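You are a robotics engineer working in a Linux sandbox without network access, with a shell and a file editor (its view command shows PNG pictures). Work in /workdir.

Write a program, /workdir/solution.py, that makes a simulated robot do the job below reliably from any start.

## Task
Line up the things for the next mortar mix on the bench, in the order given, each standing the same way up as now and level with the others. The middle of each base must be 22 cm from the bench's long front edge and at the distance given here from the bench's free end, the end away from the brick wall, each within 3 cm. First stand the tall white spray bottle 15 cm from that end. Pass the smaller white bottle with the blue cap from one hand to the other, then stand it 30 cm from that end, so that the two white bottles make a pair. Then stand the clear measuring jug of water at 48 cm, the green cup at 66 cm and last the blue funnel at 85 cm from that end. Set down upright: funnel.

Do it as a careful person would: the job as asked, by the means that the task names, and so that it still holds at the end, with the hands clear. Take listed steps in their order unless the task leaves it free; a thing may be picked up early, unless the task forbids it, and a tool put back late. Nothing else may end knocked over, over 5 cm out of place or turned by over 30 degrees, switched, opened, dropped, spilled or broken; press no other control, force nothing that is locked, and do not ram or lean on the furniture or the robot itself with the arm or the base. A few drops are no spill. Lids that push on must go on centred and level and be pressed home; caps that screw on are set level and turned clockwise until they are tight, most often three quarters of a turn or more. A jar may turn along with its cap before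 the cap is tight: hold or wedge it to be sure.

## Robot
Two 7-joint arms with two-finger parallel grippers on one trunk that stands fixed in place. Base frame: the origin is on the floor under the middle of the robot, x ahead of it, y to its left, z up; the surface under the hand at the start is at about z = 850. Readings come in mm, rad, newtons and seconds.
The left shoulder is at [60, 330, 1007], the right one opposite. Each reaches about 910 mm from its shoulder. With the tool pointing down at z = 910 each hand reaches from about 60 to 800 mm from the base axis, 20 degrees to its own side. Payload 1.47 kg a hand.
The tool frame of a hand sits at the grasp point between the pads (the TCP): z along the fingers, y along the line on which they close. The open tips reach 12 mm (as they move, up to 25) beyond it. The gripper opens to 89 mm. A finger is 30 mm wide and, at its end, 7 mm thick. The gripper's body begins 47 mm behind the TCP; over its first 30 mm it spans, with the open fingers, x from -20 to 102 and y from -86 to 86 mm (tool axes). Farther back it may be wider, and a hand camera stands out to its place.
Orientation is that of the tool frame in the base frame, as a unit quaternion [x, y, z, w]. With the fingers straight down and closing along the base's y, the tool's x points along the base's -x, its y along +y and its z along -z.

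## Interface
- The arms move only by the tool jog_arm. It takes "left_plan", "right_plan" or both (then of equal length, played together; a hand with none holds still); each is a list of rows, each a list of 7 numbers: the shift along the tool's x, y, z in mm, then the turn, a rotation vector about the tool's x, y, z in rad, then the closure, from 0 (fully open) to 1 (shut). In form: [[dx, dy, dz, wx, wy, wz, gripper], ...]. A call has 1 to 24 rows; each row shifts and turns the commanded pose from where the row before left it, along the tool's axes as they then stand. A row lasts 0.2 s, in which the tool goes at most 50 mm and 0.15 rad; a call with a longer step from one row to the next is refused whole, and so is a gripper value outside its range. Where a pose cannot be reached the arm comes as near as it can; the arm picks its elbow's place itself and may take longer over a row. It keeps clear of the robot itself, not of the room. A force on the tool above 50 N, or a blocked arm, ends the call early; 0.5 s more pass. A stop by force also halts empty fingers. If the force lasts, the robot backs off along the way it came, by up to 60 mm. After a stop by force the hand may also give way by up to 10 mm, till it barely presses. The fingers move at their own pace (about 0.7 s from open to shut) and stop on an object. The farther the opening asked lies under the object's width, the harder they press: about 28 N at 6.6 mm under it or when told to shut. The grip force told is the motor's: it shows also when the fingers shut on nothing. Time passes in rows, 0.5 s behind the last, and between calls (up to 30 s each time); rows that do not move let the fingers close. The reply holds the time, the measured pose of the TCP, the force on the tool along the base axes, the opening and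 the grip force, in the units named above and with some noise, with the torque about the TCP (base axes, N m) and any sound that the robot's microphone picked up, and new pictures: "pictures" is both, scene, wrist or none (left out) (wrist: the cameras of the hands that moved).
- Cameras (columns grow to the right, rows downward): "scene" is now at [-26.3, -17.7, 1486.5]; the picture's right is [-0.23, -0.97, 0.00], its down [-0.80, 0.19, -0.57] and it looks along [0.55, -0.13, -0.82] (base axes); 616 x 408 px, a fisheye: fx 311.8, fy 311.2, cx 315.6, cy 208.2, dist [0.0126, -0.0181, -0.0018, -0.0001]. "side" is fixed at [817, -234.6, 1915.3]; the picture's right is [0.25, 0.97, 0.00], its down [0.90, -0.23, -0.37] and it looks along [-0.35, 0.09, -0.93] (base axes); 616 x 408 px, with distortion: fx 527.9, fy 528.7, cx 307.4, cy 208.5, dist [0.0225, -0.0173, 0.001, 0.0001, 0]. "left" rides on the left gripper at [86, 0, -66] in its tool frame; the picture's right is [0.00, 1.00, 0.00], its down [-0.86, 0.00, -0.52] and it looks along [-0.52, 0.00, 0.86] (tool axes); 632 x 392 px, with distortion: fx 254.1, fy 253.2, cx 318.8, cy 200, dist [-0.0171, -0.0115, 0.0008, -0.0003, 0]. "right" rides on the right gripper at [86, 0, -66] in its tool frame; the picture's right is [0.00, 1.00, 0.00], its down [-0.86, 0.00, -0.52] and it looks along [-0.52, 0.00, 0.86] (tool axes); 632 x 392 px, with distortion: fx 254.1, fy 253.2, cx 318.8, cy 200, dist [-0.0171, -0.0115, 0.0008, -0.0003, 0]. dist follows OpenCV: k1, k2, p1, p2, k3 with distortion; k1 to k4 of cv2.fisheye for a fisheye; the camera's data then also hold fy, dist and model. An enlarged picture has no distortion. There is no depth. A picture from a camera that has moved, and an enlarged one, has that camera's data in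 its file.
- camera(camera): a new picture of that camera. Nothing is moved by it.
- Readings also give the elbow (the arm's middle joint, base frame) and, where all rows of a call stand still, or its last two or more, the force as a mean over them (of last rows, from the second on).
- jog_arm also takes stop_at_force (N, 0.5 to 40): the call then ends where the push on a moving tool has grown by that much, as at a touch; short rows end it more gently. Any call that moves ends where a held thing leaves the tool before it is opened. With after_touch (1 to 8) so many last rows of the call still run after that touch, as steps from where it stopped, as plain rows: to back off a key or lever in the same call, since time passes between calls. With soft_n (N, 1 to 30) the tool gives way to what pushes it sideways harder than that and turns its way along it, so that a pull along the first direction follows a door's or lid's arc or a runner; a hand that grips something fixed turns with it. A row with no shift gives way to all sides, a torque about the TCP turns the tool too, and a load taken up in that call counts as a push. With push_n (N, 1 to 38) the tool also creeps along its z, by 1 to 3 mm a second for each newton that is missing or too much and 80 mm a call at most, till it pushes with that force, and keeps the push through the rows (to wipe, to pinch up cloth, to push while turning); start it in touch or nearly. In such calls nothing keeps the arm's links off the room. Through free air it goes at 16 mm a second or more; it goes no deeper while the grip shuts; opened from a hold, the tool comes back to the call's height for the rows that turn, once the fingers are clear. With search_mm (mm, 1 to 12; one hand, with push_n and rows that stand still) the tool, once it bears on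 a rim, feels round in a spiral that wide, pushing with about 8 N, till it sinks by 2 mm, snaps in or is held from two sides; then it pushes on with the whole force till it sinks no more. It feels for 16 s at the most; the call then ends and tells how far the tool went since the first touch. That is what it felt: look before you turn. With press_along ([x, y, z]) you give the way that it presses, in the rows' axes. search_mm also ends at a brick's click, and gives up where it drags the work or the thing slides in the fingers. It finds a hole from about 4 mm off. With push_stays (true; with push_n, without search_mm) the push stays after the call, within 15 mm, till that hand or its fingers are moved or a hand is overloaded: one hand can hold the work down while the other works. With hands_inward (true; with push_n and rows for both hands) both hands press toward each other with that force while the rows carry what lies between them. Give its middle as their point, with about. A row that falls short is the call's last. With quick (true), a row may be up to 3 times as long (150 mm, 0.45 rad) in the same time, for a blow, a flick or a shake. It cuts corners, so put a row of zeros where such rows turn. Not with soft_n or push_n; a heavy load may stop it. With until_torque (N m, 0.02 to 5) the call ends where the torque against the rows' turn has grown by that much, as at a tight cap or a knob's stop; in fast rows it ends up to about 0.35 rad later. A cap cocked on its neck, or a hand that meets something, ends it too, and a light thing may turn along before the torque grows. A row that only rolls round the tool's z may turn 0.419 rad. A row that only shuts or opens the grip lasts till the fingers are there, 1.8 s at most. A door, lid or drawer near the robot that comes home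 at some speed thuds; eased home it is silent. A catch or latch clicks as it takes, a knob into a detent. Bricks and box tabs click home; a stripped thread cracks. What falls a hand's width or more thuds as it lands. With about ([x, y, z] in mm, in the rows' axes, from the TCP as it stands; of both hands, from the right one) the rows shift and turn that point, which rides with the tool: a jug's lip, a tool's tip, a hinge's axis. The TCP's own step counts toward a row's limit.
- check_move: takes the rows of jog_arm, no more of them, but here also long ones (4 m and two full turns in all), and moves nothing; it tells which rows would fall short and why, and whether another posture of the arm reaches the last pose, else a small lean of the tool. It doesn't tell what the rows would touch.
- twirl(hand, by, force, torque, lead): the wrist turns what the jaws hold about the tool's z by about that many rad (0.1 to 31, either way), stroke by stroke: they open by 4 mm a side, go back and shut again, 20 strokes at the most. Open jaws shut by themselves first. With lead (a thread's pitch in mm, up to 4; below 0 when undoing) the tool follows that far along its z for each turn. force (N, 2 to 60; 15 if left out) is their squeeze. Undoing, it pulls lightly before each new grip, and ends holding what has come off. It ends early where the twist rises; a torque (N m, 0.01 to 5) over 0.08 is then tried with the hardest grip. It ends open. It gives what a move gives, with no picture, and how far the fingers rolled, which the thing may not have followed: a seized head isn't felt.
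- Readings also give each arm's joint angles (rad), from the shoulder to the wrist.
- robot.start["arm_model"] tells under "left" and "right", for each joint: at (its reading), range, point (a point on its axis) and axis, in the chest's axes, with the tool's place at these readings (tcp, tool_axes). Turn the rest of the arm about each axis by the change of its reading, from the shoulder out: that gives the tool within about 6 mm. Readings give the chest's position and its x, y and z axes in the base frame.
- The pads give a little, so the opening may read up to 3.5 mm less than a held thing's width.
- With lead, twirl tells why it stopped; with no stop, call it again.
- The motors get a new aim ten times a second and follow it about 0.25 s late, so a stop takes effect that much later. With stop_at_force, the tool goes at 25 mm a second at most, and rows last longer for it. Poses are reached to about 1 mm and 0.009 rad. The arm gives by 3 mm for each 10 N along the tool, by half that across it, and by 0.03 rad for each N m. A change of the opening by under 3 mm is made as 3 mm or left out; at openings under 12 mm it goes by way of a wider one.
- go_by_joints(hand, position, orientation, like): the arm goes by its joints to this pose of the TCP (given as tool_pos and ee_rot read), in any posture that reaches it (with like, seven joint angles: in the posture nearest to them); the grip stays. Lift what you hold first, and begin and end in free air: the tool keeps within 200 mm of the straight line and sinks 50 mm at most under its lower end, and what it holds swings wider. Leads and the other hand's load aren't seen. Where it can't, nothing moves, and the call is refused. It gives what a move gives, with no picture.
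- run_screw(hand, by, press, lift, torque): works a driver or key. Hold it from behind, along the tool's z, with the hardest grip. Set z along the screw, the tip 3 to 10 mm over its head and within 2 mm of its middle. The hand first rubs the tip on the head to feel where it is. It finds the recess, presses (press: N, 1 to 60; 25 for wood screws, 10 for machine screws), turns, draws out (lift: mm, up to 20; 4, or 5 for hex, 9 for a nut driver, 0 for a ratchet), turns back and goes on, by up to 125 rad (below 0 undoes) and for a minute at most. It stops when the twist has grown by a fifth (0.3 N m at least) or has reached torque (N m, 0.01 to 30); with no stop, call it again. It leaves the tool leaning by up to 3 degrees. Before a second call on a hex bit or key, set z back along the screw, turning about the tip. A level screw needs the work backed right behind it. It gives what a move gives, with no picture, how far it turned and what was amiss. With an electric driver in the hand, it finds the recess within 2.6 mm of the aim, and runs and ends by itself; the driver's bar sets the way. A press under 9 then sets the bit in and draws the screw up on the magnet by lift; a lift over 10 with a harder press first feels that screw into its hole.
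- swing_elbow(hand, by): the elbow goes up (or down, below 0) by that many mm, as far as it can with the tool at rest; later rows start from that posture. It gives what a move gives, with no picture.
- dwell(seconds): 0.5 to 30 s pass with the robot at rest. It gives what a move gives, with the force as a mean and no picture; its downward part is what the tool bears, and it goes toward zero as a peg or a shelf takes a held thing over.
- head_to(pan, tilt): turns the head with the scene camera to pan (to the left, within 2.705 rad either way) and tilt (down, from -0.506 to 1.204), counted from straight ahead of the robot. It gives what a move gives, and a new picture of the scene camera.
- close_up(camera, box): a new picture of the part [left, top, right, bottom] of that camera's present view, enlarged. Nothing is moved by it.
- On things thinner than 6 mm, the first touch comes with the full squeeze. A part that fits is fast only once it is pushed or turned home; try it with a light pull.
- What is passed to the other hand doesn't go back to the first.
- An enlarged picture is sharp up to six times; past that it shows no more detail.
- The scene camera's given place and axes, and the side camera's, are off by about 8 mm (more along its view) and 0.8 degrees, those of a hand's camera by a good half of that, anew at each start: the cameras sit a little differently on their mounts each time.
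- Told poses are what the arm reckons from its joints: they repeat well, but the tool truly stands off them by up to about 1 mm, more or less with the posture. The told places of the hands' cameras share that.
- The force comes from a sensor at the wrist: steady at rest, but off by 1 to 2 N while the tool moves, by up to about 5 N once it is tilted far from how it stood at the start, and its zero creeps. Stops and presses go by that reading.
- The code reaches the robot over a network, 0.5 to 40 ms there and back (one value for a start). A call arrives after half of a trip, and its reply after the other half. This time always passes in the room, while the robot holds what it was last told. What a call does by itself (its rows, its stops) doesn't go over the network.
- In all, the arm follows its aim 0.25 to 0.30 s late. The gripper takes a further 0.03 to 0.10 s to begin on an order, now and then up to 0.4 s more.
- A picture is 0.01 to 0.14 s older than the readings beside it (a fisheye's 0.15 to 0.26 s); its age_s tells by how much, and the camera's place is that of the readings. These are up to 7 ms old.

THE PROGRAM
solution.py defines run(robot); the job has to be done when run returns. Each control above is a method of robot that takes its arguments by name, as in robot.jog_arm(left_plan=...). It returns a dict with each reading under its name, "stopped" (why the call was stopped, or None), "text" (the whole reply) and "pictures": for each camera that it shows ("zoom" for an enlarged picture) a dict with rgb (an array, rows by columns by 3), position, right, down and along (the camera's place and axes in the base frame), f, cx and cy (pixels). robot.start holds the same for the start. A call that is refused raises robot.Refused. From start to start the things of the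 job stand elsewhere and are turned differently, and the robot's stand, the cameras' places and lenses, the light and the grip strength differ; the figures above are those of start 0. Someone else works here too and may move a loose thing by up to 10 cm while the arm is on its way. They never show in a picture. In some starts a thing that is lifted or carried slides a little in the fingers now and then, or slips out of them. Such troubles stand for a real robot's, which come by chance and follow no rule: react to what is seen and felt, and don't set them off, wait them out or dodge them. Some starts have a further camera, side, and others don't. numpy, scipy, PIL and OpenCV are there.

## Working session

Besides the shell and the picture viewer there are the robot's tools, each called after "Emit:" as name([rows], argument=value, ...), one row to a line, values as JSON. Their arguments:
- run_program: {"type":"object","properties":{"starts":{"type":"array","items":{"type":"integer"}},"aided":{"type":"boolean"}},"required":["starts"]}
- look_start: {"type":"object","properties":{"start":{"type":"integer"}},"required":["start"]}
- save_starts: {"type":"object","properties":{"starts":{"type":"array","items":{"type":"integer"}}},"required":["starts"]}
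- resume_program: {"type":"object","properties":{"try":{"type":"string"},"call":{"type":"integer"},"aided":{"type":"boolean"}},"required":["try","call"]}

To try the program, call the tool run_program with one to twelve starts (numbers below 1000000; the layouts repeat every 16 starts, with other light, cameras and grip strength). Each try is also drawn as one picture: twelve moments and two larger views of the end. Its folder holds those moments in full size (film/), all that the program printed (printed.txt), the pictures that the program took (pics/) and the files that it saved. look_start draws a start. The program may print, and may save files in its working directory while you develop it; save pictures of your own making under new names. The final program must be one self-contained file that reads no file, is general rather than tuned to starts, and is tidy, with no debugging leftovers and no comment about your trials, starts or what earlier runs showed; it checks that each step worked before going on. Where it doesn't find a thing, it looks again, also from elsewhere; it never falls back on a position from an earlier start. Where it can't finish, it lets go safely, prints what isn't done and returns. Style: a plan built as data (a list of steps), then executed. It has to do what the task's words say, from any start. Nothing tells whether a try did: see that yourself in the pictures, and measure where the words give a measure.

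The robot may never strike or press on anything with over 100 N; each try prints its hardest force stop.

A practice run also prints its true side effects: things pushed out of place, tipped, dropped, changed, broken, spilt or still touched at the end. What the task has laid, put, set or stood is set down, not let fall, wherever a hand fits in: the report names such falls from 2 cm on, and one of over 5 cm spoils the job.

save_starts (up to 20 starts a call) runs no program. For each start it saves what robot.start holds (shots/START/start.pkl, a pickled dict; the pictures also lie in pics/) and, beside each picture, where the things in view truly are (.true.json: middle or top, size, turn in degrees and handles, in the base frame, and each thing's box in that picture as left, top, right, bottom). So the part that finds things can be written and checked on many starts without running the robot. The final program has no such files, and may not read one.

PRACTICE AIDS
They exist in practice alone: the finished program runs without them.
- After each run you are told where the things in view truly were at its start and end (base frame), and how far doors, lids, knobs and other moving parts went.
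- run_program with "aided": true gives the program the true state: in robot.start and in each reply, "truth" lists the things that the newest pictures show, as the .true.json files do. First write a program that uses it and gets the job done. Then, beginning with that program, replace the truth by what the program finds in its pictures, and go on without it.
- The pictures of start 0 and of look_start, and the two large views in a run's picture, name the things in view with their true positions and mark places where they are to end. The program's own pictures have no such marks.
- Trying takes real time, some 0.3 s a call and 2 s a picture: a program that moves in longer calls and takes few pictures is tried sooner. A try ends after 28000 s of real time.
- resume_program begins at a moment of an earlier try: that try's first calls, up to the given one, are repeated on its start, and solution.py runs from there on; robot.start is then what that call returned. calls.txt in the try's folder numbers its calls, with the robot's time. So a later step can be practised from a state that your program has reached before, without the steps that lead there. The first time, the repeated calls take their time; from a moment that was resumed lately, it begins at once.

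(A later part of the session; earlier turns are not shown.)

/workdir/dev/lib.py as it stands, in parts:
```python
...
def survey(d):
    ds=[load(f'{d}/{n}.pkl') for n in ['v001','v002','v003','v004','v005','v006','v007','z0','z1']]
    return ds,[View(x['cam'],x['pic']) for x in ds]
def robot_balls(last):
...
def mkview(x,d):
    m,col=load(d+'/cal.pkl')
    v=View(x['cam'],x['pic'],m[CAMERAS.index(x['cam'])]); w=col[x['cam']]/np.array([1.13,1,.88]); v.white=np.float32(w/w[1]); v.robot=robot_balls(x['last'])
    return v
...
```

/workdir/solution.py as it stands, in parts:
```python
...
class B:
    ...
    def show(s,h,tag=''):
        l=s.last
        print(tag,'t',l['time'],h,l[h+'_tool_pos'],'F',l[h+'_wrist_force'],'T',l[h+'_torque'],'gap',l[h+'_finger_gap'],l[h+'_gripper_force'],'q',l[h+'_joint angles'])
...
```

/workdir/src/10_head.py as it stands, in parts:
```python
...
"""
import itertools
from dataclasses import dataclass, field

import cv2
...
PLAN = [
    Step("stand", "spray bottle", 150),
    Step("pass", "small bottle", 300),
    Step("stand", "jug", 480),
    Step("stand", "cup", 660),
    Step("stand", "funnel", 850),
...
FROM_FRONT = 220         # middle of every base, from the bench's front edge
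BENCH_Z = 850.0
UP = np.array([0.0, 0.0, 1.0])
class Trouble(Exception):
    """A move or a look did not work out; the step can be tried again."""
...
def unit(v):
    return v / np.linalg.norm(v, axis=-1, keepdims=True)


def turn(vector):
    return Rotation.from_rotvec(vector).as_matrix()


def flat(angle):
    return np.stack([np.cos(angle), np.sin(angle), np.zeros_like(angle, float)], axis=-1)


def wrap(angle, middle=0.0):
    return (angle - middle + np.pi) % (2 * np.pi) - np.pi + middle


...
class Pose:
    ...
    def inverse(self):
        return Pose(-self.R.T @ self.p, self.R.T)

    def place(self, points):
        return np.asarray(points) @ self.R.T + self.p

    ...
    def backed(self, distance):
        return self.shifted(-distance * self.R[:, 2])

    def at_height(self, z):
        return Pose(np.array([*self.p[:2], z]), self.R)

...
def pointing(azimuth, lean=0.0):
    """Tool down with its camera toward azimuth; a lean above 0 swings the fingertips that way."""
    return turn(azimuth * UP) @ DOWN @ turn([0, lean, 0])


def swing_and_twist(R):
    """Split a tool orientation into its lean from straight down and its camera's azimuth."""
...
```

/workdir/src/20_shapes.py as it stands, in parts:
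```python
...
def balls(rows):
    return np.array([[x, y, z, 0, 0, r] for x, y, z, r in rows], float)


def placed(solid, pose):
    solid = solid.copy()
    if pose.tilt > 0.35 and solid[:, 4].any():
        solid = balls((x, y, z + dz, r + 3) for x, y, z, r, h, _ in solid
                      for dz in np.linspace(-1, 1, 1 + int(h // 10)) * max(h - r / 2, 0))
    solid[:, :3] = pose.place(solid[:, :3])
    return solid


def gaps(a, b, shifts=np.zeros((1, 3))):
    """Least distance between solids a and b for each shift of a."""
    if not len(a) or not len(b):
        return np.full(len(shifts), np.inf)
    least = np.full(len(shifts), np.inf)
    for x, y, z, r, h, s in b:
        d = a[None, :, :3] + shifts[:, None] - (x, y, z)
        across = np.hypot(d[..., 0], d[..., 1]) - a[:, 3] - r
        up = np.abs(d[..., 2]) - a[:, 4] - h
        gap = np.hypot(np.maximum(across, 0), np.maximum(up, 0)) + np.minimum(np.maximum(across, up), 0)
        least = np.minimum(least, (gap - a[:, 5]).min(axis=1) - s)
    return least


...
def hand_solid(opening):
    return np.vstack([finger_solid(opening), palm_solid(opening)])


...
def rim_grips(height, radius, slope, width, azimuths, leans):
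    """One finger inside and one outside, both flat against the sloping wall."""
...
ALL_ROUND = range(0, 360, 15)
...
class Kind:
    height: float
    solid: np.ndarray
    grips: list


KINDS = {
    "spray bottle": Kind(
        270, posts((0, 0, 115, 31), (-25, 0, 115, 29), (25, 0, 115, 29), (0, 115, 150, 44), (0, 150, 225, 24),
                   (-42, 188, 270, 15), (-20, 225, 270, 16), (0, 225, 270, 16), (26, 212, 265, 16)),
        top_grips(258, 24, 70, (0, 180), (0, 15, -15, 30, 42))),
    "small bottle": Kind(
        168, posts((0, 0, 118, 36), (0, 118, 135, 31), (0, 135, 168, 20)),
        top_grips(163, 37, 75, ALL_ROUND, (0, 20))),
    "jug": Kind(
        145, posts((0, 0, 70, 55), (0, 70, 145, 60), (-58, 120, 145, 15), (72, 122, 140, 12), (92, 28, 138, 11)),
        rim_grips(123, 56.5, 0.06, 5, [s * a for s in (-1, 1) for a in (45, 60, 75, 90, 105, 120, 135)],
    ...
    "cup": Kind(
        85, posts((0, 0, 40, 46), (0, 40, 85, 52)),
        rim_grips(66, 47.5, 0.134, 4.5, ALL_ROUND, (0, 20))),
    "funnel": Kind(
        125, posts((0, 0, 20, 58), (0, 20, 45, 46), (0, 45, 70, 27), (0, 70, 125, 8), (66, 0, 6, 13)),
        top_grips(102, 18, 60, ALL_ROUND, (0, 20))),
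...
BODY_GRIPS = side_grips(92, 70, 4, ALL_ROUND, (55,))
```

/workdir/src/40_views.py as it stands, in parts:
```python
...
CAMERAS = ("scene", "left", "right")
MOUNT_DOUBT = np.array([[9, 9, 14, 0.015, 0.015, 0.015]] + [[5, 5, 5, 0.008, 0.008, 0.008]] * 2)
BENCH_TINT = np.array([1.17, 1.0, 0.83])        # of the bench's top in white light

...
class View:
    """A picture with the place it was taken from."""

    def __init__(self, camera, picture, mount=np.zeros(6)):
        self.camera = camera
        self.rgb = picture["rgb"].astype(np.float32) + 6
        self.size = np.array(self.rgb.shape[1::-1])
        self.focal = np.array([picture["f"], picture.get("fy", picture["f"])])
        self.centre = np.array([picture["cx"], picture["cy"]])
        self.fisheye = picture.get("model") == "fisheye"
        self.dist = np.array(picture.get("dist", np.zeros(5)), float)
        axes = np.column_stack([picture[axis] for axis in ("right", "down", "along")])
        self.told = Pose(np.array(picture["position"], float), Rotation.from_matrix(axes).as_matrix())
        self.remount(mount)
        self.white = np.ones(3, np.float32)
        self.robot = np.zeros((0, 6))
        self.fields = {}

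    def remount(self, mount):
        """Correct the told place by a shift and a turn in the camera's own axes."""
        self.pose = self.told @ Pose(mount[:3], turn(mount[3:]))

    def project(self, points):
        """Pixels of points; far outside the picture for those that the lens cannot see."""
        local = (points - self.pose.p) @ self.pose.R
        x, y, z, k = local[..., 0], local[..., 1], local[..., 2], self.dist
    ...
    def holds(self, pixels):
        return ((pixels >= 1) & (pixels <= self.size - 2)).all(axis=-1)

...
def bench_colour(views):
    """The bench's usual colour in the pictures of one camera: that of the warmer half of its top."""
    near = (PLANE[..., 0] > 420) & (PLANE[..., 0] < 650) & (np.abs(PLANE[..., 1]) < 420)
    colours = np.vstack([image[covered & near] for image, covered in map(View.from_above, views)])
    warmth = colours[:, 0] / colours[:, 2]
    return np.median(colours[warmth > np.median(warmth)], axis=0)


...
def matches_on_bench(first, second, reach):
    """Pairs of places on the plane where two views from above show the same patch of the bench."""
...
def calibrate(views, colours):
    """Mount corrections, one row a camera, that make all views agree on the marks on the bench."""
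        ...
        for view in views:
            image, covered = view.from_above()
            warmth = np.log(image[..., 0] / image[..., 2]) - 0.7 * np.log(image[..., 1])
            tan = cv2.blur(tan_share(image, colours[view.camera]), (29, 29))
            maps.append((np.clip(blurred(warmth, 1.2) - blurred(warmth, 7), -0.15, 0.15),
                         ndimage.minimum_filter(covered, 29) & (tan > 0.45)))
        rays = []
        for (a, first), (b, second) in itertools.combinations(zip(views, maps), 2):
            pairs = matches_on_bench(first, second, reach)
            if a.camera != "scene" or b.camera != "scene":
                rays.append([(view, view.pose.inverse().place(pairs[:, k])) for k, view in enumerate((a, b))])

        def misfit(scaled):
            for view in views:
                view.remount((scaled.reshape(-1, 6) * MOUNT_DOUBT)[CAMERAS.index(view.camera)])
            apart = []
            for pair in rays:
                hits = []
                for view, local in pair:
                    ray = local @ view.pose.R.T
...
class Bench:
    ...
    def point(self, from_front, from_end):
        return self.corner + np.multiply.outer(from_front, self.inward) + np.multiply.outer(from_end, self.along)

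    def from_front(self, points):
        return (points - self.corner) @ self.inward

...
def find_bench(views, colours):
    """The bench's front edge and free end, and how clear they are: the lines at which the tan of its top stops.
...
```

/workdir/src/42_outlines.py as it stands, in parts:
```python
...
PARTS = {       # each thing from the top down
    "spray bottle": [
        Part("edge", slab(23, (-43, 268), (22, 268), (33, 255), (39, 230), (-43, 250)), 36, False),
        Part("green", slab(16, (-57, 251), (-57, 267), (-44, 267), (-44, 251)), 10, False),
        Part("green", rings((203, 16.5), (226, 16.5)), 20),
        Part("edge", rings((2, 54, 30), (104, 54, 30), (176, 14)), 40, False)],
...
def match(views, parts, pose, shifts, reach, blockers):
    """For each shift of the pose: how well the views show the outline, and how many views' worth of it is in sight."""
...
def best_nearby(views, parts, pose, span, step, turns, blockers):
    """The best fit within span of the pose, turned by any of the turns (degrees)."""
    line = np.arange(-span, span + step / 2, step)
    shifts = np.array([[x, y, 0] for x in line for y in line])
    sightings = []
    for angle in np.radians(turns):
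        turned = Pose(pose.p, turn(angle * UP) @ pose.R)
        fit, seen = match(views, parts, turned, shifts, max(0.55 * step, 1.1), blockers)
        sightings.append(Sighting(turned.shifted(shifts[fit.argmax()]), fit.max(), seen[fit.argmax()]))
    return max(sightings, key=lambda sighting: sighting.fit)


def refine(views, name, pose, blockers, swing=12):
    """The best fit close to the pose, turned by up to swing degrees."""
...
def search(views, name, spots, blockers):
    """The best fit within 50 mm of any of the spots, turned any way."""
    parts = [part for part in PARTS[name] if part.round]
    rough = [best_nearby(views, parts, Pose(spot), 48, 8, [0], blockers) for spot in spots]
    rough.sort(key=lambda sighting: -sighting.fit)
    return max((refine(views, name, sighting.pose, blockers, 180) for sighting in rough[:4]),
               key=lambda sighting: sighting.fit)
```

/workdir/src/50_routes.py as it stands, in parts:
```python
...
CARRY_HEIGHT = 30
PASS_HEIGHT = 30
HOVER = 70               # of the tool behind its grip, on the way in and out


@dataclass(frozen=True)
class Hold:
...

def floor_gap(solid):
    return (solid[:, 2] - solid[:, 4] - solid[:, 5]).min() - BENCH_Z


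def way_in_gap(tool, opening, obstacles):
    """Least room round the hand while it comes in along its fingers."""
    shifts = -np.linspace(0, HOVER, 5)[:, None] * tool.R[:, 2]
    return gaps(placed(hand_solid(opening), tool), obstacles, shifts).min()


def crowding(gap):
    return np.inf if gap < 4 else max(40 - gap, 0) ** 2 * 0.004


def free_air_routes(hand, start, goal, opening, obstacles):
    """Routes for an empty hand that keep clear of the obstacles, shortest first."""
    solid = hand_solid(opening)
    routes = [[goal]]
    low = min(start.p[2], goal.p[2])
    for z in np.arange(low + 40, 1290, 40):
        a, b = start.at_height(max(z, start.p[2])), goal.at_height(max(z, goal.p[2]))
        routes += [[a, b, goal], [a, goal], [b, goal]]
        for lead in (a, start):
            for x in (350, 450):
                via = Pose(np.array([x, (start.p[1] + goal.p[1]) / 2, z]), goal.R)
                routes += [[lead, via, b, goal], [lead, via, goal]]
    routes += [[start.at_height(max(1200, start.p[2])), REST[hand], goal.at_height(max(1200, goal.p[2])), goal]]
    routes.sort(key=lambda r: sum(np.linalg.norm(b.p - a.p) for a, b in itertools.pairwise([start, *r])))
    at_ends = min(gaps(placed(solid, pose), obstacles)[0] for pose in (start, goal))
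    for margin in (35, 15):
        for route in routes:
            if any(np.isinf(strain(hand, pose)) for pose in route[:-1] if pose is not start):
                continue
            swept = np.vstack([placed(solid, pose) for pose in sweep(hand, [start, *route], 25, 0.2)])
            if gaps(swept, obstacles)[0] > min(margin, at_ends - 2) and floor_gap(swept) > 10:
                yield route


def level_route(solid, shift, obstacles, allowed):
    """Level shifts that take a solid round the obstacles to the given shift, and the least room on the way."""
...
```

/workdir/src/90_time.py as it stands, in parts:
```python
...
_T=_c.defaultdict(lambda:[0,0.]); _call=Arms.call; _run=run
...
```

```bash
cd /workdir; mv src/40_truth.py dev/40_truth.py; mv src/90_time.py dev/90_time_old.py; cp src/60_job.py dev/60_job_v1.py
python - <<'E'
p='/workdir/src/10_head.py'; s=open(p).read()
s=s.replace("import itertools\n","import itertools\nfrom collections import Counter\n")
open(p,'w').write(s)

p='/workdir/src/20_shapes.py'; s=open(p).read()
a=s.index('def placed('); b=s.index('def gaps(')
s=s[:a]+'''NOTHING = np.zeros((0, 6))


def as_balls(solid):
    return balls((x, y, z + dz, r + s) for x, y, z, r, h, s in solid
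                 for dz in np.linspace(-1, 1, 1 + int(h // 10)) * max(h - r / 2, 0))


def placed(solid, pose):
    """The solid at a pose; only one made of balls may be tilted."""
    return np.column_stack([pose.place(solid[:, :3]), solid[:, 3:]])


'''+s[b:]
s=s.replace("def gaps(a, b, shifts=np.zeros((1, 3))):","def gaps(a, b, shifts=np.zeros((1, 3))):").replace("""    if not len(a) or not len(b):
        return np.full(len(shifts), np.inf)
""","")
s=s.replace("""    grips: list

""","""    grips: list
    squeeze: float = 0.0     # the opening asked for in the grip

""").replace("    height: float\n    solid","    height: float\n    weight: float\n    solid")
s=s.replace("        270, posts","        270, 8.0, posts").replace("        168, posts","        168, 3.0, posts").replace("        145, posts","        145, 4.6, posts").replace("        85, posts","        85, 0.9, posts").replace("        125, posts","        125, 0.5, posts")
s=s.replace("rim_grips(66, 47.5, 0.134, 4.5, ALL_ROUND, (0, 20))),","rim_grips(66, 47.5, 0.134, 4.5, ALL_ROUND, (0, 20)), squeeze=1.6),")
open(p,'w').write(s)

p='/workdir/src/40_views.py'; s=open(p).read()
s=s.replace("def __init__(self, camera, picture, mount=np.zeros(6)):\n        self.camera = camera\n","def __init__(self, camera, picture, robot):\n        self.camera = camera\n")
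s=s.replace("""        self.remount(mount)
        self.white = np.ones(3, np.float32)
        self.robot = np.zeros((0, 6))
        self.fields = {}
""","""        self.pose = self.told
        self.white = np.ones(3, np.float32)
        self.robot = robot[np.linalg.norm(robot[:, :3] - self.pose.p, axis=1) > robot[:, 5] + 10]
        self.fields = {}
""")
s=s.replace("""            pairs = matches_on_bench(first, second, reach)
            if a.camera != "scene" or b.camera != "scene":
""","""            if a.camera != "scene" or b.camera != "scene":
                pairs = matches_on_bench(first, second, reach)
""")
s=s.replace("BENCH_TINT = np.array([1.17, 1.0, 0.83])  ","BENCH_TINT = np.array([1.13, 1.0, 0.88])  ")
open(p,'w').write(s)

p='/workdir/src/42_outlines.py'; s=open(p).read()
s=s.replace('''    return max(sightings, key=lambda sighting: sighting.fit)
''','''    doubt = 0.002 * np.abs(turns) * (np.ptp(turns) < 90)
    return sightings[np.argmax([sighting.fit for sighting in sightings] - doubt)]
''')
open(p,'w').write(s)
E
cat > src/30_arms.py <<'E'

# ---------------------------------------------------------------- the arms

SIDE = {"left": 1, "right": -1}
OTHER = {"left": "right", "right": "left"}
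FULL_OPENING = 89.0
WRIST = 247.0            # behind the grasp point
MOST_ROWS = 24
SHOULDER = {hand: np.array([60.0, 330.0 * side, 1007.0]) for hand, side in SIDE.items()}
REST = {hand: Pose(np.array([330.0, 420.0 * side, 1230.0]), pointing(-side * 1.5, 0.4)) for hand, side in SIDE.items()}
REST_POSTURE = [0.63, -0.66, -0.71, 1.70, 0.0, 1.94, -1.49]     # elbow up and out, wrist with room to roll


def roll_middle(hand):
    """The camera azimuth at which the wrist is in the middle of its roll."""
    return -SIDE[hand] * 0.7


def strain(hand, pose):
    """Rough cost of a tool pose for an arm; infinite where it is surely out of reach."""
    to_wrist = pose.backed(WRIST).p - SHOULDER[hand]
    along = to_wrist @ pose.R[:, 2]
    stretch = np.hypot(along, np.linalg.norm(to_wrist - along * pose.R[:, 2]) - 76)
    lean = np.linalg.norm(pose.R[:2, 2])
    roll = abs(wrap(swing_and_twist(pose.R)[1] - roll_middle(hand))) * (1 if lean < 0.75 else 0.5)
    if not 120 < stretch < 645 or roll > 2.9:
        return np.inf
    crooked = lean - pose.R[:, 2] @ unit((pose.p - SHOULDER[hand]) * (1, 1, 0))
    return (max(stretch - 590, 0) * 0.04 + max(260 - stretch, 0) * 0.03 + max(roll - 1.6, 0) ** 2 + 0.1 * roll
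            + 8 * crooked ** 2)


def sweep(hand, poses, shift, angle):
    """Poses along a path, at most shift and angle apart; the wrist rolls the way it has room."""
    path = []
    for a, b in itertools.pairwise(poses):
        (swing_a, twist_a), (swing_b, twist_b) = swing_and_twist(a.R), swing_and_twist(b.R)
        twist = wrap(twist_b, roll_middle(hand)) - wrap(twist_a, roll_middle(hand))
        if abs(wrap(twist)) < 0.3:
            twist = wrap(twist)
        count = int(max(np.linalg.norm(b.p - a.p) / shift,
                        (abs(twist) + np.linalg.norm(swing_b - swing_a)) / angle)) + 1
        path += [Pose(a.p + t * (b.p - a.p), turn(swing_a + t * (swing_b - swing_a)) @ pointing(twist_a + t * twist))
                 for t in np.arange(1, count + 1) / count]
    return path


class Arms:
    """The robot's moves and readings."""

    def __init__(self, robot):
        self.robot = robot
        self.now = robot.start
        self.closure = {hand: 0.0 for hand in SIDE}

    def call(self, control, **arguments):
        try:
            reply = getattr(self.robot, control)(**arguments)
        except self.robot.Refused as refusal:
            raise Trouble(f"{control} was refused: {refusal}") from None
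        if "left_tool_pos" in reply:
            self.now = reply
        return reply

    def pose(self, hand):
        return Pose(np.array(self.now[hand + "_tool_pos"], float),
                    Rotation.from_quat(self.now[hand + "_ee_rot"]).as_matrix())

    def opening(self, hand):
        return self.now[hand + "_finger_gap"]

    def load(self, hand):
        """The downward force on the tool."""
        return -self.now[hand + "_wrist_force"][2]

    def solid(self, hand):
        """The hand and its arm as they stand."""
        joints = [self.pose(hand).backed(WRIST).p, np.array(self.now[hand + "_elbow"]), SHOULDER[hand]]
        links = balls((*point, 55) for a, b in itertools.pairwise(joints) for point in np.linspace(a, b, 7))
        return np.vstack([placed(hand_solid(self.opening(hand)), self.pose(hand)), links])

    def rows(self, hand, poses):
        steps = [a.inverse() @ b for a, b in itertools.pairwise(poses)]
        return [[*map(float, step.p), *map(float, Rotation.from_matrix(step.R).as_rotvec()), self.closure[hand]]
                for step in steps]

    def can_follow(self, *legs):
        """Whether the legs, each a hand and its poses, are in reach one after the other."""
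        paths = {hand: [self.pose(hand)] for hand, _ in legs}
        for mover, poses in legs:
            leg = sweep(mover, [paths[mover][-1], *poses], 5000, 1.2)
            for hand, path in paths.items():
                path += leg if hand == mover else [path[-1]] * len(leg)
        kept = np.unique(np.linspace(0, len(path) - 1, MOST_ROWS + 1).round().astype(int))
        plans = {hand + "_plan": self.rows(hand, [path[i] for i in kept]) for hand, path in paths.items()}
        try:
            return "fall short" not in self.call("check_move", **plans)["text"]
        except Trouble:
            return False

    def move(self, hand, poses, speed=200, **guard):
        """Follow the poses; returns why the move was stopped, or None."""
        path = sweep(hand, [self.pose(hand), *poses], speed * 0.2, 0.14)
        for first in range(0, len(path), MOST_ROWS):
            rows = self.rows(hand, [self.pose(hand), *path[first:first + MOST_ROWS]])
            stopped = self.call("jog_arm", **{hand + "_plan": rows}, **guard)["stopped"]
            if stopped:
                return stopped
        return None

    def go(self, hand, poses, speed=200, **guard):
        """Follow the poses to their end, or raise Trouble."""
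        stopped = self.move(hand, poses, speed, **guard)
        short = np.linalg.norm(self.pose(hand).p - poses[-1].p)
        if stopped or short > 8:
            raise Trouble(f"the {hand} hand stopped {short:.0f} mm short ({stopped})")

    def untwist(self, hand):
        """Rise above all things, then go by the joints to the resting place and posture."""
        self.move(hand, [self.pose(hand).at_height(max(self.pose(hand).p[2], REST[hand].p[2]))])
        self.call("go_by_joints", hand=hand, position=REST[hand].p.tolist(), like=REST_POSTURE,
                  orientation=Rotation.from_matrix(REST[hand].R).as_quat().tolist())

    def fingers(self, hand, opening):
        self.closure[hand] = float(1 - opening / FULL_OPENING)
        self.call("jog_arm", **{hand + "_plan": [[0.0] * 6 + [self.closure[hand]]]})

    def open(self, hand, opening):
        """Set the fingers' opening and make sure of it."""
        for _ in range(3):
            if abs(self.opening(hand) - opening) < 4 and self.closure[hand] == 1 - opening / FULL_OPENING:
                return
            self.fingers(hand, opening)
        raise Trouble(f"the {hand} hand's fingers do not open")
E
cat > src/44_eyes.py <<'E'

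# ---------------------------------------------------------------- keeping track of the things

HEAD = {"pan": -0.12, "tilt": 0.85}
OVERVIEW = [np.array([560.0, y, 920.0]) for y in (250, -100, -450)]
LOOKOUTS = {hand: [Pose(np.array([390.0, 260.0 * side, 1230.0]), pointing(np.pi)),
                   Pose(np.array([520.0, 190.0 * side, 1200.0]), pointing(-side * 0.2, 0.4)),
                   REST[hand]] for hand, side in SIDE.items()}
SURE, LIKELY, POSSIBLE = 0.55, 0.42, 0.3     # fits of an outline


class Eyes:
    """What the cameras tell of the bench and of where the things stand."""

    def __init__(self, arms):
        self.arms = arms
        self.mounts = {camera: np.zeros(6) for camera in CAMERAS}
        self.whites = {camera: np.ones(3, np.float32) for camera in CAMERAS}
        self.scene = None
        self.bench = None
        self.poses = {}
        self.lost = set(KINDS)

    def corrected(self, view):
        view.remount(self.mounts[view.camera])
        view.white = self.whites[view.camera]
        return view

    def view(self, camera, box=None):
        if box:
            picture = self.arms.call("close_up", camera=camera, box=box)["pictures"]["zoom"]
        else:
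            picture = self.arms.call("camera", camera=camera)["pictures"][camera]
        return self.corrected(View(camera, picture, np.vstack([self.arms.solid(hand) for hand in SIDE])))

    def turn_head(self):
        self.scene = View("scene", self.arms.call("head_to", **HEAD)["pictures"]["scene"], NOTHING)

    def close_up(self, point, radius):
        """The head's enlarged view of what lies round a point."""
        half = radius * self.scene.focal[0] / np.linalg.norm(point - self.scene.pose.p)
        middle = np.clip(self.scene.project(point), half, self.scene.size - half)
        return self.view("scene", [int(edge) for edge in (*(middle - half), *(middle + half))])

    def learn_bench(self, views):
        """Correct the cameras by one another and find the bench's edges; neither is kept unless it is clear."""
        if {view.camera for view in views} != set(CAMERAS):
            return
        colours = {camera: bench_colour([view for view in views if view.camera == camera]) for camera in CAMERAS}
        mounts, agreeing = calibrate(views, colours)
        bench, clearness = find_bench(views, colours)
        if agreeing > 500 and clearness > 0.18:
            self.bench, self.mounts = bench, dict(zip(CAMERAS, mounts))
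            self.whites = {camera: np.float32(colour / colour[1] / BENCH_TINT) for camera, colour in colours.items()}
            for view in views:
                self.corrected(view)

    def blockers(self, name):
        """The other things, as far as they hide what is behind them."""
        return np.vstack([NOTHING] + [as_balls(placed(KINDS[other].solid, pose)) for other, pose in self.poses.items()
                                      if other != name and PARTS[other][0].cue != "glass"])

    def find_lost(self, views):
        """Search the whole bench for the things whose place is not known."""
        spots = self.bench.point(*np.mgrid[50:550:100, 50:1300:100].reshape(2, -1))
        for name in sorted(self.lost, key=lambda name: -KINDS[name].height):
            sighting = search(views, name, spots, self.blockers(name))
            if sighting.fit > LIKELY:
                self.poses[name] = sighting.pose
                self.lost.remove(name)

    def follow(self, name, view):
        """The best sighting of a thing round its last place; in doubt the head takes a closer look."""
        last, blockers = self.poses[name], self.blockers(name)

        def near(views):
            stayed = best_nearby(views, PARTS[name], last, 4, 1, [0], blockers)
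            shifted = refine(views, name, last, blockers)
            return shifted if shifted.fit > stayed.fit + 0.02 else stayed

        sighting = near([view])
        if sighting.fit < SURE:
            views = [self.close_up(last.p + KINDS[name].height / 2 * UP, 230)] + [view] * (view.camera != "scene")
            sighting = near(views)
            if sighting.fit < SURE:
                spots = [last.p + (x, y, 0) for x in (-90, 0, 90) for y in (-90, 0, 90)]
                moved = search(views, name, spots, blockers)
                if moved.fit > max(sighting.fit + 0.08, LIKELY):
                    sighting = moved
        return sighting

    def look(self, hand, name):
        """Find a thing exactly with a hand's camera; returns how far it is from where it was thought to be."""
        sighting, last = self.follow(name, self.view(hand)), self.poses[name]
        if sighting.fit < POSSIBLE:
            self.lost.add(name)
            raise Trouble(f"the {name} is not to be seen")
        self.poses[name] = sighting.pose
        return np.linalg.norm(sighting.pose.p - last.p)

    def look_round(self, *ignored):
        """See with the head whether the things still stand where they stood."""
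        view = self.view("scene")
        for name in [name for name in self.poses if name not in self.lost and name not in ignored]:
            if match([view], PARTS[name], self.poses[name], np.zeros((1, 3)), 2, self.blockers(name))[1][0] < 0.5:
                continue
            sighting = self.follow(name, view)
            if sighting.fit < POSSIBLE:
                self.lost.add(name)
            elif np.linalg.norm(sighting.pose.p - self.poses[name].p) > 14:
                self.poses[name] = sighting.pose
E
python - <<'E'
p='/workdir/src/50_routes.py'; s=open(p).read()
s=s.replace("PASS_HEIGHT = 30\n","PASS_HEIGHT = 40\n")
s=s.replace('''HOVER = 70               # of the tool behind its grip, on the way in and out
''','''HOVER = 70               # of the tool behind its grip, on the way in and out
CLEAR_STRIP = 300        # of the bench along its front edge; bricks and machines stand behind it
''')
s=s.replace('''def floor_gap(''','''def back_of_bench(bench):
    """Where a hand must keep out: low over the bricks behind the clear strip, high over the machines at the back."""
    return np.array([[*bench.point(CLEAR_STRIP + depth, from_end)[:2], BENCH_Z, radius, height, 0]
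                     for depth, radius, height in ((55, 50, 65), (160, 70, 65), (360, 80, 350))
                     for from_end in range(0, 1400, 70)])


def floor_gap(''')
s=s.replace('''def free_air_routes(''','''def effort(hand, tool, opening, obstacles):
    """Cost of coming in to a grip and out again; infinite where that cannot be done."""
    cost = max(strain(hand, tool), strain(hand, tool.backed(HOVER)))
    return cost if np.isinf(cost) else cost + crowding(way_in_gap(tool, opening, obstacles))


def free_air_routes(''')
open(p,'w').write(s)
E
cat > src/60_job.py <<'E'

# ---------------------------------------------------------------- doing the job

CLOSE_ENOUGH = 10        # between a base's middle and its goal
TRIES = 10               # for each step
STRETCH = 5              # rows of a carry between two checks of the hold
TOUR_SHIFTS = [(0, 0, 0), (50, -90, 0), (10, 110, 20), (70, 30, -20)]    # ahead, outward, up


class Job:
    def __init__(self, robot):
        self.arms = Arms(robot)
        self.eyes = Eyes(self.arms)
        self.hold = None
        self.held_at = None      # the opening and the load at which the hold began
        self.taker = {}          # things that have been passed on, and the hand they went to

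    # ---- what is where

    def goal(self, step):
        return self.eyes.bench.point(FROM_FRONT, step.from_end)

    def is_done(self, step):
        return (step.thing not in self.eyes.lost and (step.action != "pass" or step.thing in self.taker)
                and np.linalg.norm(self.eyes.poses[step.thing].p - self.goal(step)) < CLOSE_ENOUGH)

    def things(self, *ignored):
        return np.vstack([NOTHING] + [placed(KINDS[name].solid, pose) for name, pose in self.eyes.poses.items()
                                      if name not in ignored])

    def obstacles(self, *ignored):
        return np.vstack([self.things(*ignored), back_of_bench(self.eyes.bench) if self.eyes.bench else NOTHING])

    def room_at(self, name, spot):
        """Between a thing, stood at the spot, and the others."""
        return gaps(placed(KINDS[name].solid, Pose(spot, self.eyes.poses[name].R).at_height(BENCH_Z)), self.things(name))[0]

    def tour(self, shift):
        """Views from above the bench with both hands, and from the head."""
        views = []
        for hand, side in SIDE.items():
            self.park(OTHER[hand])
            for lookout in LOOKOUTS[hand]:
                with suppress(Trouble):
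                    self.travel(hand, lookout.shifted(np.multiply(shift, (1, side, 1))))
                    views.append(self.eyes.view(hand))
        return views + [self.eyes.close_up(point, 300) for point in OVERVIEW]

    def take_stock(self):
        """Make sure of the bench and of all things' places, from other lookouts where need be."""
        eyes, earlier = self.eyes, []
        if not eyes.lost:
            eyes.look_round()
        for shift in TOUR_SHIFTS:
            if not eyes.lost:
                return
            views = self.tour(shift)
            if not eyes.bench:
                earlier += views
                eyes.learn_bench(earlier)
            if eyes.bench:
                eyes.find_lost(views)
        if eyes.lost:
            raise Trouble("cannot find " + (", ".join(sorted(eyes.lost)) + " standing" if eyes.bench else "the bench"))

    # ---- empty hands

    def travel(self, hand, goal):
        arms = self.arms
        obstacles = np.vstack([self.obstacles(), arms.solid(OTHER[hand])])
        for route in itertools.islice(free_air_routes(hand, arms.pose(hand), goal, arms.opening(hand), obstacles), 12):
            if arms.can_follow((hand, route)):
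                return arms.go(hand, route)
        raise Trouble(f"the {hand} hand has no free way")

    def park(self, hand):
        if np.linalg.norm(self.arms.pose(hand).p - REST[hand].p) > 20:
            try:
                self.travel(hand, REST[hand])
            except Trouble:
                self.arms.untwist(hand)

    # ---- taking hold and letting go

    def take(self, hold):
        """Bring the open hand to a thing, looking on the way, and close it."""
        arms, eyes, hand, name = self.arms, self.eyes, hold.hand, hold.name
        arms.open(hand, hold.grip.opening)
        self.travel(hand, hold.tool(eyes.poses[name]).backed(HOVER))
        before = eyes.poses[name]
        if eyes.look(hand, name) > 15 or abs(wrap(eyes.poses[name].yaw - before.yaw)) > 0.3:
            raise Trouble(f"the {name} is not where it was")
        tool = hold.tool(eyes.poses[name])
        try:
            arms.go(hand, [tool.backed(HOVER)], 100)
            arms.go(hand, [tool], 60, stop_at_force=6)
            if eyes.look(hand, name) > 9:
                raise Trouble(f"the {name} is not between the fingers")
            arms.fingers(hand, KINDS[name].squeeze)
            if abs(arms.opening(hand) - hold.grip.width) > 4 or self.is_empty(hold):
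                raise Trouble(f"the {hand} hand has no proper hold of the {name}")
        except Trouble:
            self.let_go(hold)
            raise

    def is_empty(self, hold):
        return self.arms.opening(hold.hand) < KINDS[hold.name].squeeze + 1

    def is_secure(self):
        """Whether the fingers stand as they did and still bear the thing's weight."""
        hand, (opening, load) = self.hold.hand, self.held_at
        return (abs(self.arms.opening(hand) - opening) < 2 and not self.is_empty(self.hold)
                and self.arms.load(hand) > load - max(0.6 * KINDS[self.hold.name].weight, 2))

    def pick_up(self, hold, height):
        arms, hand = self.arms, hold.hand
        self.take(hold)
        self.hold, opening = hold, arms.opening(hand)
        arms.go(hand, [arms.pose(hand).shifted(height * UP)], 50)
        self.held_at = opening, arms.load(hand)
        if not self.is_secure():
            raise Trouble(f"the {hold.name} slipped in the {hand} hand")

    def held_pose(self):
        """Where the held thing is, by the hand's own place."""
        pose = self.arms.pose(self.hold.hand) @ self.hold.grip.tool.inverse()
        return Pose(pose.p, turn(pose.yaw * UP))

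    def let_go(self, hold):
        self.arms.open(hold.hand, hold.grip.opening)
        self.arms.move(hold.hand, [self.arms.pose(hold.hand).backed(HOVER)], 120)

    def set_down(self):
        """Lower the held thing until the bench bears it, let go, and see where it stands."""
        arms, hold, pose = self.arms, self.hold, self.held_pose()
        self.hold, self.eyes.poses[hold.name] = None, pose.at_height(BENCH_Z)
        if not self.is_empty(hold):
            arms.move(hold.hand, [arms.pose(hold.hand).shifted((BENCH_Z - pose.p[2] - 5) * UP)], 25, stop_at_force=3)
        self.let_go(hold)
        self.eyes.look(hold.hand, hold.name)

    # ---- carrying

    def carry_route(self, target):
        """Tool poses that take the held thing to above the target, as low as there is room."""
        hold, bench = self.hold, self.eyes.bench
        tool, pose = self.arms.pose(hold.hand), self.held_pose()
        thing = placed(KINDS[hold.name].solid, pose)
        solid = np.vstack([placed(hand_solid(hold.grip.width), tool), thing])
        depth = bench.from_front(pose.p)
        deepest = CLEAR_STRIP - (bench.from_front(thing[:, :3]) + thing[:, 3]).max() + depth

        def over_bench(shifts):
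            inward, along = depth + shifts @ bench.inward, shifts @ bench.along
            coming_out = (inward < depth + 15) & (np.abs(along) < 25)
            return ((inward > min(40, depth - 12)) & (bench.from_end(pose.p) + along > 40)
                    & ((inward < max(deepest, FROM_FRONT + 15)) | coming_out))

        shift = (target - pose.p) * (1, 1, 0)
        for rise in (0, 15, 70, 130, 170):
            shifts, room = level_route(solid + (0, 0, rise, 0, 0, 0), shift, self.things(hold.name), over_bench)
            route = [tool.shifted(step + rise * UP) for step in [np.zeros(3), *shifts]] + [tool.shifted(shift)]
            if room >= 7 and self.arms.can_follow((hold.hand, route)):
                return sweep(hold.hand, [tool, *route], 20, 1)[1:]
        raise Trouble(f"there is no free way for the {hold.name}")

    def carry(self, target):
        hand, name = self.hold.hand, self.hold.name
        self.eyes.look_round(name)
        path = self.carry_route(target)
        for first in range(0, len(path), STRETCH):
            self.arms.go(hand, path[first:first + STRETCH], 110)
            if not self.is_secure() and (self.is_empty(self.hold) or self.room_at(name, self.held_pose().p) > 0):
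                raise Trouble(f"the {name} slipped in the {hand} hand")

    def carry_legs(self, hold, target, height):
        pose = self.eyes.poses[hold.name]
        start, end = hold.tool(pose), hold.tool(Pose(target, pose.R))
        return [start.backed(HOVER), start, start.shifted(height * UP), end.shifted(height * UP), end, end.backed(HOVER)]

    def choose_hold(self, name, target):
        """The easiest hold in which one hand can take a thing to the target, or None."""
        pose, obstacles = self.eyes.poses[name], self.obstacles(name)
        hands = [self.taker[name]] if name in self.taker else sorted(SIDE, key=lambda h: -SIDE[h] * (pose.p + target)[1])
        costs = [(3 * rank + grip.cost + sum(effort(hand, at @ grip.tool, grip.opening, obstacles)
                                             for at in (pose, Pose(target, pose.R))), Hold(hand, name, grip))
                 for rank, hand in enumerate(hands) for grip in KINDS[name].grips]
        for hold in cheapest(costs)[:25]:
            self.park(OTHER[hold.hand])
            if self.arms.can_follow((hold.hand, self.carry_legs(hold, target, CARRY_HEIGHT))):
                return hold
        return None

    def move_thing(self, name, targets):
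        """Take a thing to the first of the targets that a hand can bring it to."""
        for target in targets:
            hold = self.choose_hold(name, target)
            if hold:
                self.pick_up(hold, CARRY_HEIGHT)
                self.carry(target)
                return self.set_down()
        raise Trouble(f"no hand can move the {name}")

    def spare_spots(self, name, near):
        """Free spots in front of the row, nearest first."""
        spots = self.eyes.bench.point(*np.mgrid[70:100:20, 80:1200:40].reshape(2, -1))
        spots = [spot for spot in spots if self.room_at(name, spot) > 40]
        return sorted(spots, key=lambda spot: np.linalg.norm(spot - near))

    def clear_goal(self, step):
        """Move aside whatever has come to stand where a thing is to go; returns whether anything was moved."""
        poses = self.eyes.poses
        wanted = placed(KINDS[step.thing].solid, Pose(self.goal(step), poses[step.thing].R))
        for name in poses:
            if name != step.thing and gaps(wanted, placed(KINDS[name].solid, poses[name]))[0] < 8:
                self.move_thing(name, self.spare_spots(name, poses[name].p)[:6])
                return True
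        return False

    # ---- passing from hand to hand

    def meetings(self, name, giver, target):
        """Ways to pass a thing, easiest first: the giver's hold, where the hands meet, and the taker's holds."""
        pose, obstacles, taker = self.eyes.poses[name], self.obstacles(name), OTHER[giver]

        def efforts(hand, grips, at):
            return np.array([effort(hand, at @ grip.tool, grip.opening, obstacles) for grip in grips])

        firsts = KINDS[name].grips
        fixed = (np.array([[2 * first.cost + crowding(way_in_gap(second.tool, second.opening,
                                                                 placed(hand_solid(first.opening), first.tool)))
                            for second in BODY_GRIPS] for first in firsts])
                 + efforts(giver, firsts, pose)[:, None] + efforts(taker, BODY_GRIPS, Pose(target, pose.R)))
        comes_from = unit(np.array([pose.R @ grip.tool.backed(WRIST).p * (1, 1, 0) for grip in BODY_GRIPS]))
        ways = []
        for spot in self.eyes.bench.point(*np.mgrid[70:250:40, 300:950:50].reshape(2, -1)):
            if self.room_at(name, spot) > 25:
                at = Pose(spot + PASS_HEIGHT * UP, pose.R)
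                apart = np.arccos(comes_from @ unit((SHOULDER[giver] - spot) * (1, 1, 0)))
                total = (fixed + efforts(giver, firsts, at)[:, None] + efforts(taker, BODY_GRIPS, at)
                         + 6 * np.maximum(1.2 - apart, 0) + np.linalg.norm(spot - target) / 400)
                best = total.min(axis=1).argmin()
                seconds = cheapest((cost, Hold(taker, name, grip)) for cost, grip in zip(total[best], BODY_GRIPS))
                ways.append((total[best].min(), (Hold(giver, name, firsts[best]), spot, seconds[:4])))
        return cheapest(ways)

    def taking_legs(self, hold, pose, target):
        start, end = hold.tool(pose), hold.tool(Pose(target, pose.R))
        return [(hold.hand, [start.backed(HOVER), start]), (OTHER[hold.hand], [REST[OTHER[hold.hand]]]),
                (hold.hand, [end.shifted(PASS_HEIGHT * UP), end, end.backed(HOVER)])]

    def choose_meeting(self, name, target):
        pose = self.eyes.poses[name]
        for giver in sorted(SIDE, key=lambda hand: SIDE[hand] * target[1]):
            self.park(OTHER[giver])
            for first, spot, seconds in self.meetings(name, giver, target)[:20]:
                bringing = giver, self.carry_legs(first, spot, PASS_HEIGHT)[:4]
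                if self.arms.can_follow(bringing):
                    at = Pose(spot + PASS_HEIGHT * UP, pose.R)
                    for second in seconds:
                        if self.arms.can_follow(bringing, *self.taking_legs(second, at, target)):
                            return first, spot, second
        raise Trouble(f"the hands cannot meet with the {name}")

    def hand_over(self, second):
        first, name = self.hold, second.name
        self.eyes.poses[name] = self.held_pose()
        self.take(second)
        self.arms.open(first.hand, first.grip.opening)
        self.hold, self.taker[name] = second, second.hand
        self.held_at = self.arms.opening(second.hand), self.arms.load(second.hand)
        self.let_go(first)
        self.park(first.hand)

    # ---- the steps

    def stand(self, step):
        start, goal = self.eyes.poses[step.thing].p, self.goal(step)
        self.move_thing(step.thing, [goal, *self.spare_spots(step.thing, (start + goal) / 2)[:4]])

    def pass_and_stand(self, step):
        first, spot, second = self.choose_meeting(step.thing, self.goal(step))
        self.pick_up(first, PASS_HEIGHT)
        self.carry(spot)
        self.hand_over(second)
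        self.carry(self.goal(step))
        self.set_down()

    def attempt(self, step):
        try:
            if self.clear_goal(step):
                return
            if step.action == "pass" and step.thing not in self.taker:
                self.pass_and_stand(step)
            else:
                self.stand(step)
        except Trouble as trouble:
            print(f"{step.thing}: {trouble}")
            if self.hold:
                with suppress(Trouble):
                    self.set_down()

    def carry_out(self, plan):
        """Work on the first step that does not hold, until all hold with the hands out of the way."""
        self.eyes.turn_head()
        for hand in SIDE:
            self.arms.untwist(hand)
        tries = Counter()
        while True:
            if not self.eyes.lost and all(map(self.is_done, plan)):
                self.clear_hands()
            self.take_stock()
            step = next((step for step in plan if not self.is_done(step)), None)
            if step is None or tries[step] == TRIES:
                return
            tries[step] += 1
            self.attempt(step)

    def clear_hands(self):
        for hand in SIDE:
            with suppress(Trouble):
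                self.park(hand)


def run(robot):
    job = Job(robot)
    try:
        job.carry_out(PLAN)
    except Trouble as trouble:
        print(f"Giving up: {trouble}")
    job.clear_hands()
    for step in PLAN:
        print(f"{'Done' if job.is_done(step) else 'NOT DONE'}: {step.action} the {step.thing}")
E
python - <<'E'
p='/workdir/src/10_head.py'; s=open(p).read()
s=s.replace("from collections import Counter\n","from collections import Counter\nfrom contextlib import suppress\n")
open(p,'w').write(s)
p='/workdir/src/50_routes.py'; s=open(p).read()
s=s.replace('''def back_of_bench(''','''def cheapest(priced):
    """The items of (cost, item) pairs that can be had at all, cheapest first."""
    return [item for cost, item in sorted(priced, key=lambda pair: pair[0]) if np.isfinite(cost)]


def back_of_bench(''')
open(p,'w').write(s)
p='/workdir/dev/lib.py'; s=open(p).read()
s=s.replace("v=View(x['cam'],x['pic'],m[CAMERAS.index(x['cam'])]);","v=View(x['cam'],x['pic'],NOTHING); v.remount(m[CAMERAS.index(x['cam'])]);").replace("View(x['cam'],x['pic']) for","View(x['cam'],x['pic'],NOTHING) for")
open(p,'w').write(s)
E
cat > dev/90_log.py <<'E'

# ================================================================ DEV LOGGING
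import builtins as _b, time as _t, collections as _c, pickle as _p
def print(*a):
    with open('log.txt', 'a') as f: _b.print(*a, file=f)
_NAMES = {'spray bottle': ('spray bottle', -2.5), 'plasticiser bottle': ('small bottle', 0), 'measuring jug': ('jug', 14.5), 'mixing cup': ('cup', 0), 'funnel': ('funnel', 10)}
_TR = {}; _RAW = {}; _T = _c.defaultdict(lambda: [0, 0.]); _N = [0]; _J = []
def _take(rep, now):
    for t in rep.get('truth', []) or []:
        if t['name'] == 'front of the bench': _TR['corner'] = np.array([t['top'][0] - 130, t['top'][1] + 900, 850.])
        key = (np.array(t.get('centre', t.get('top', [0, 0, 0]))), t.get('tilt', 0))
        n = t['name']
        if n in _NAMES:
            n, off = _NAMES[n]; yaw = np.radians(t['yaw'])
            p = np.array(t['centre']) - off * flat(yaw); p[2] = t['foot_top_z'][0]
            _TR[n] = Pose(p, turn(yaw * UP))
        held = _J and _J[0].hold and _J[0].hold.name == n
        if n in _RAW and (np.abs(key[0] - _RAW[n][0]).max() > 2.5 and not held or abs(key[1] - _RAW[n][1]) > 2):
            print('      * truth', n, 'moved', np.round(key[0] - _RAW[n][0]), 'tilt', key[1], 'z', t.get('foot_top_z'), 't', now['time'])
        _RAW[n] = key
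_call = Arms.call
def _timed(self, control, **a):
    t = _t.perf_counter(); _N[0] += 1
    try:
        r = _call(self, control, **a)
        _take(r, self.now)
        if r.get('stopped') and 'as much as was asked' not in r['stopped']: print('   STOP', _N[0], r['stopped'])
        if control == 'check_move' and 'every row' not in r['text']: print('   check', r['text'][:150])
        if control != 'check_move':
            for x in r['text'].split('\n'):
                if 'sound' in x or 'heard' in x: print('   SOUND', x)
        if control == 'jog_arm' and _J and _J[0].hold:
            h = _J[0].hold.hand; n = _J[0].hold.name
            print('    .', _N[0], 't', r['time'], h, np.round(r[h + '_tool_pos']), 'F', r[h + '_wrist_force'], 'gap', r[h + '_finger_gap'], r[h + '_gripper_force'], 'in-hand err', np.round(_TR[n].p - _J[0].held_pose().p) if n in _TR else '')
        if control in ('camera', 'close_up'):
            pic = r['pictures']['zoom' if control == 'close_up' else a['camera']]
            pic = dict(pic, rgb=cv2.imencode('.png', pic['rgb'])[1])
            _p.dump(dict(cam=a['camera'], pic=pic, truth=r.get('truth'), last={k: v for k, v in self.now.items() if k not in ('pictures', 'truth', 'arm_model')}), open(f'c{_N[0]:04d}.pkl', 'wb'))
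        return r
    except Trouble as e:
        print('   REFUSED', e); raise
    finally: _T[control][0] += 1; _T[control][1] += _t.perf_counter() - t
Arms.call = _timed
def _wrap(cls, name, before=None, after=None):
    f = getattr(cls, name)
    def g(self, *a, **k):
        if before: before(self, *a)
        r = f(self, *a, **k)
        if after: after(self, r, *a)
        return r
    setattr(cls, name, g)
def _err(n, pose): return f"err {np.round(pose.p - _TR[n].p)} {np.degrees(wrap(pose.yaw - _TR[n].yaw)) if n in ('jug', 'funnel', 'spray bottle') else 0:.0f}" if n in _TR else np.round(pose.p)
def _az(j, h): return round(np.degrees(swing_and_twist(h.tool(j.eyes.poses[h.name]).R)[1]))
_wrap(Job, '__init__', after=lambda j, r, robot: (_J.append(j), _take(robot.start, robot.start)))
_wrap(Job, 'attempt', before=lambda j, s: print('==', s.thing, 'call', _N[0], 't', j.arms.now['time']))
_wrap(Job, 'tour', before=lambda j, s: print('tour', s, j.eyes.lost))
_wrap(Job, 'take', before=lambda j, h: print('   take', h.hand, 'az', _az(j, h), 'cost', h.grip.cost, np.round(j.eyes.poses[h.name].R @ h.grip.tool.p), 'at', np.round(j.eyes.poses[h.name].p)),
      after=lambda j, r, h: print('   gripped', _N[0], j.arms.opening(h.hand), j.arms.now[h.hand + '_gripper_force'], j.arms.now[h.hand + '_wrist_force'], np.round(j.arms.now[h.hand + '_joint angles'], 1)))
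_wrap(Job, 'choose_meeting', after=lambda j, r, *a: print('   meeting', np.round(r[1]), _az(j, r[0]), _az(j, r[2])))
_wrap(Job, 'let_go', before=lambda j, h: print('   let go', _N[0], h.hand, np.round(j.arms.pose(h.hand).p), j.arms.now[h.hand + '_wrist_force'], j.arms.opening(h.hand)))
_wrap(Arms, 'untwist', after=lambda a, r, h: print('untwist', h, np.round(a.pose(h).p), np.round(a.now[h + '_joint angles'], 1)))
_wrap(Eyes, 'follow', after=lambda e, s, n, v: (v.camera != 'scene' or s.fit < .42 or np.linalg.norm(s.pose.p - e.poses[n].p) > 10) and print('     see', _N[0], n, v.camera, f'fit {s.fit:.2f} seen {s.seen:.1f} shift {np.linalg.norm(s.pose.p - e.poses[n].p):.0f}', _err(n, s.pose)))
_wrap(Eyes, 'learn_bench', after=lambda e, r, v: (print('bench', e.bench and (np.round(e.bench.corner - _TR.get('corner', 0), 1), np.round(np.degrees(e.bench.inward[1]), 2))), _p.dump((e.mounts, e.whites), open('cal2.pkl', 'wb'))))
def _spy(name, show):
    f = globals()[name]
    def g(*a, **k):
        r = f(*a, **k); show(r, *a); return r
    globals()[name] = g
_spy('calibrate', lambda r, *a: print('calibrate', r[1]))
_spy('find_bench', lambda r, *a: print('clearness', round(r[1], 2)))
_spy('search', lambda s, v, n, spots, b: len(spots) > 20 and print('   found', n, f'{s.fit:.2f} seen {s.seen:.1f}', _err(n, s.pose)))
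_spy('level_route', lambda r, *a: print('   route room', round(r[1]), 'corners', len(r[0])))
_run = run
def run(robot):
    t = _t.perf_counter()
    try: _run(robot)
    except Exception:
        import traceback; print(traceback.format_exc()); raise
    finally:
        j = _J[0]
        if 'corner' in _TR:
            for s in PLAN:
                if s.thing in _TR: print('END', s.thing, np.round(_TR[s.thing].p - _TR['corner'] - (220, -s.from_end, 0)), 'tilt', _RAW[s.thing][1])
        print('sim', j.arms.now['time'], 'real', round(_t.perf_counter() - t), 'cpu', round(_t.process_time()), {k: (v[0], round(v[1])) for k, v in _T.items()})
E
cat > dev/build.sh <<'E'
#!/bin/sh
cd /workdir
if [ "$1" = final ]; then cat src/*.py > solution.py; else cat src/*.py dev/90_log.py > solution.py; fi
python -c "import solution" && wc -l solution.py; rm -rf __pycache__
E
chmod +x dev/build.sh; dev/build.sh; python --version
```

```text
1359 solution.py
Python 3.13.15
```

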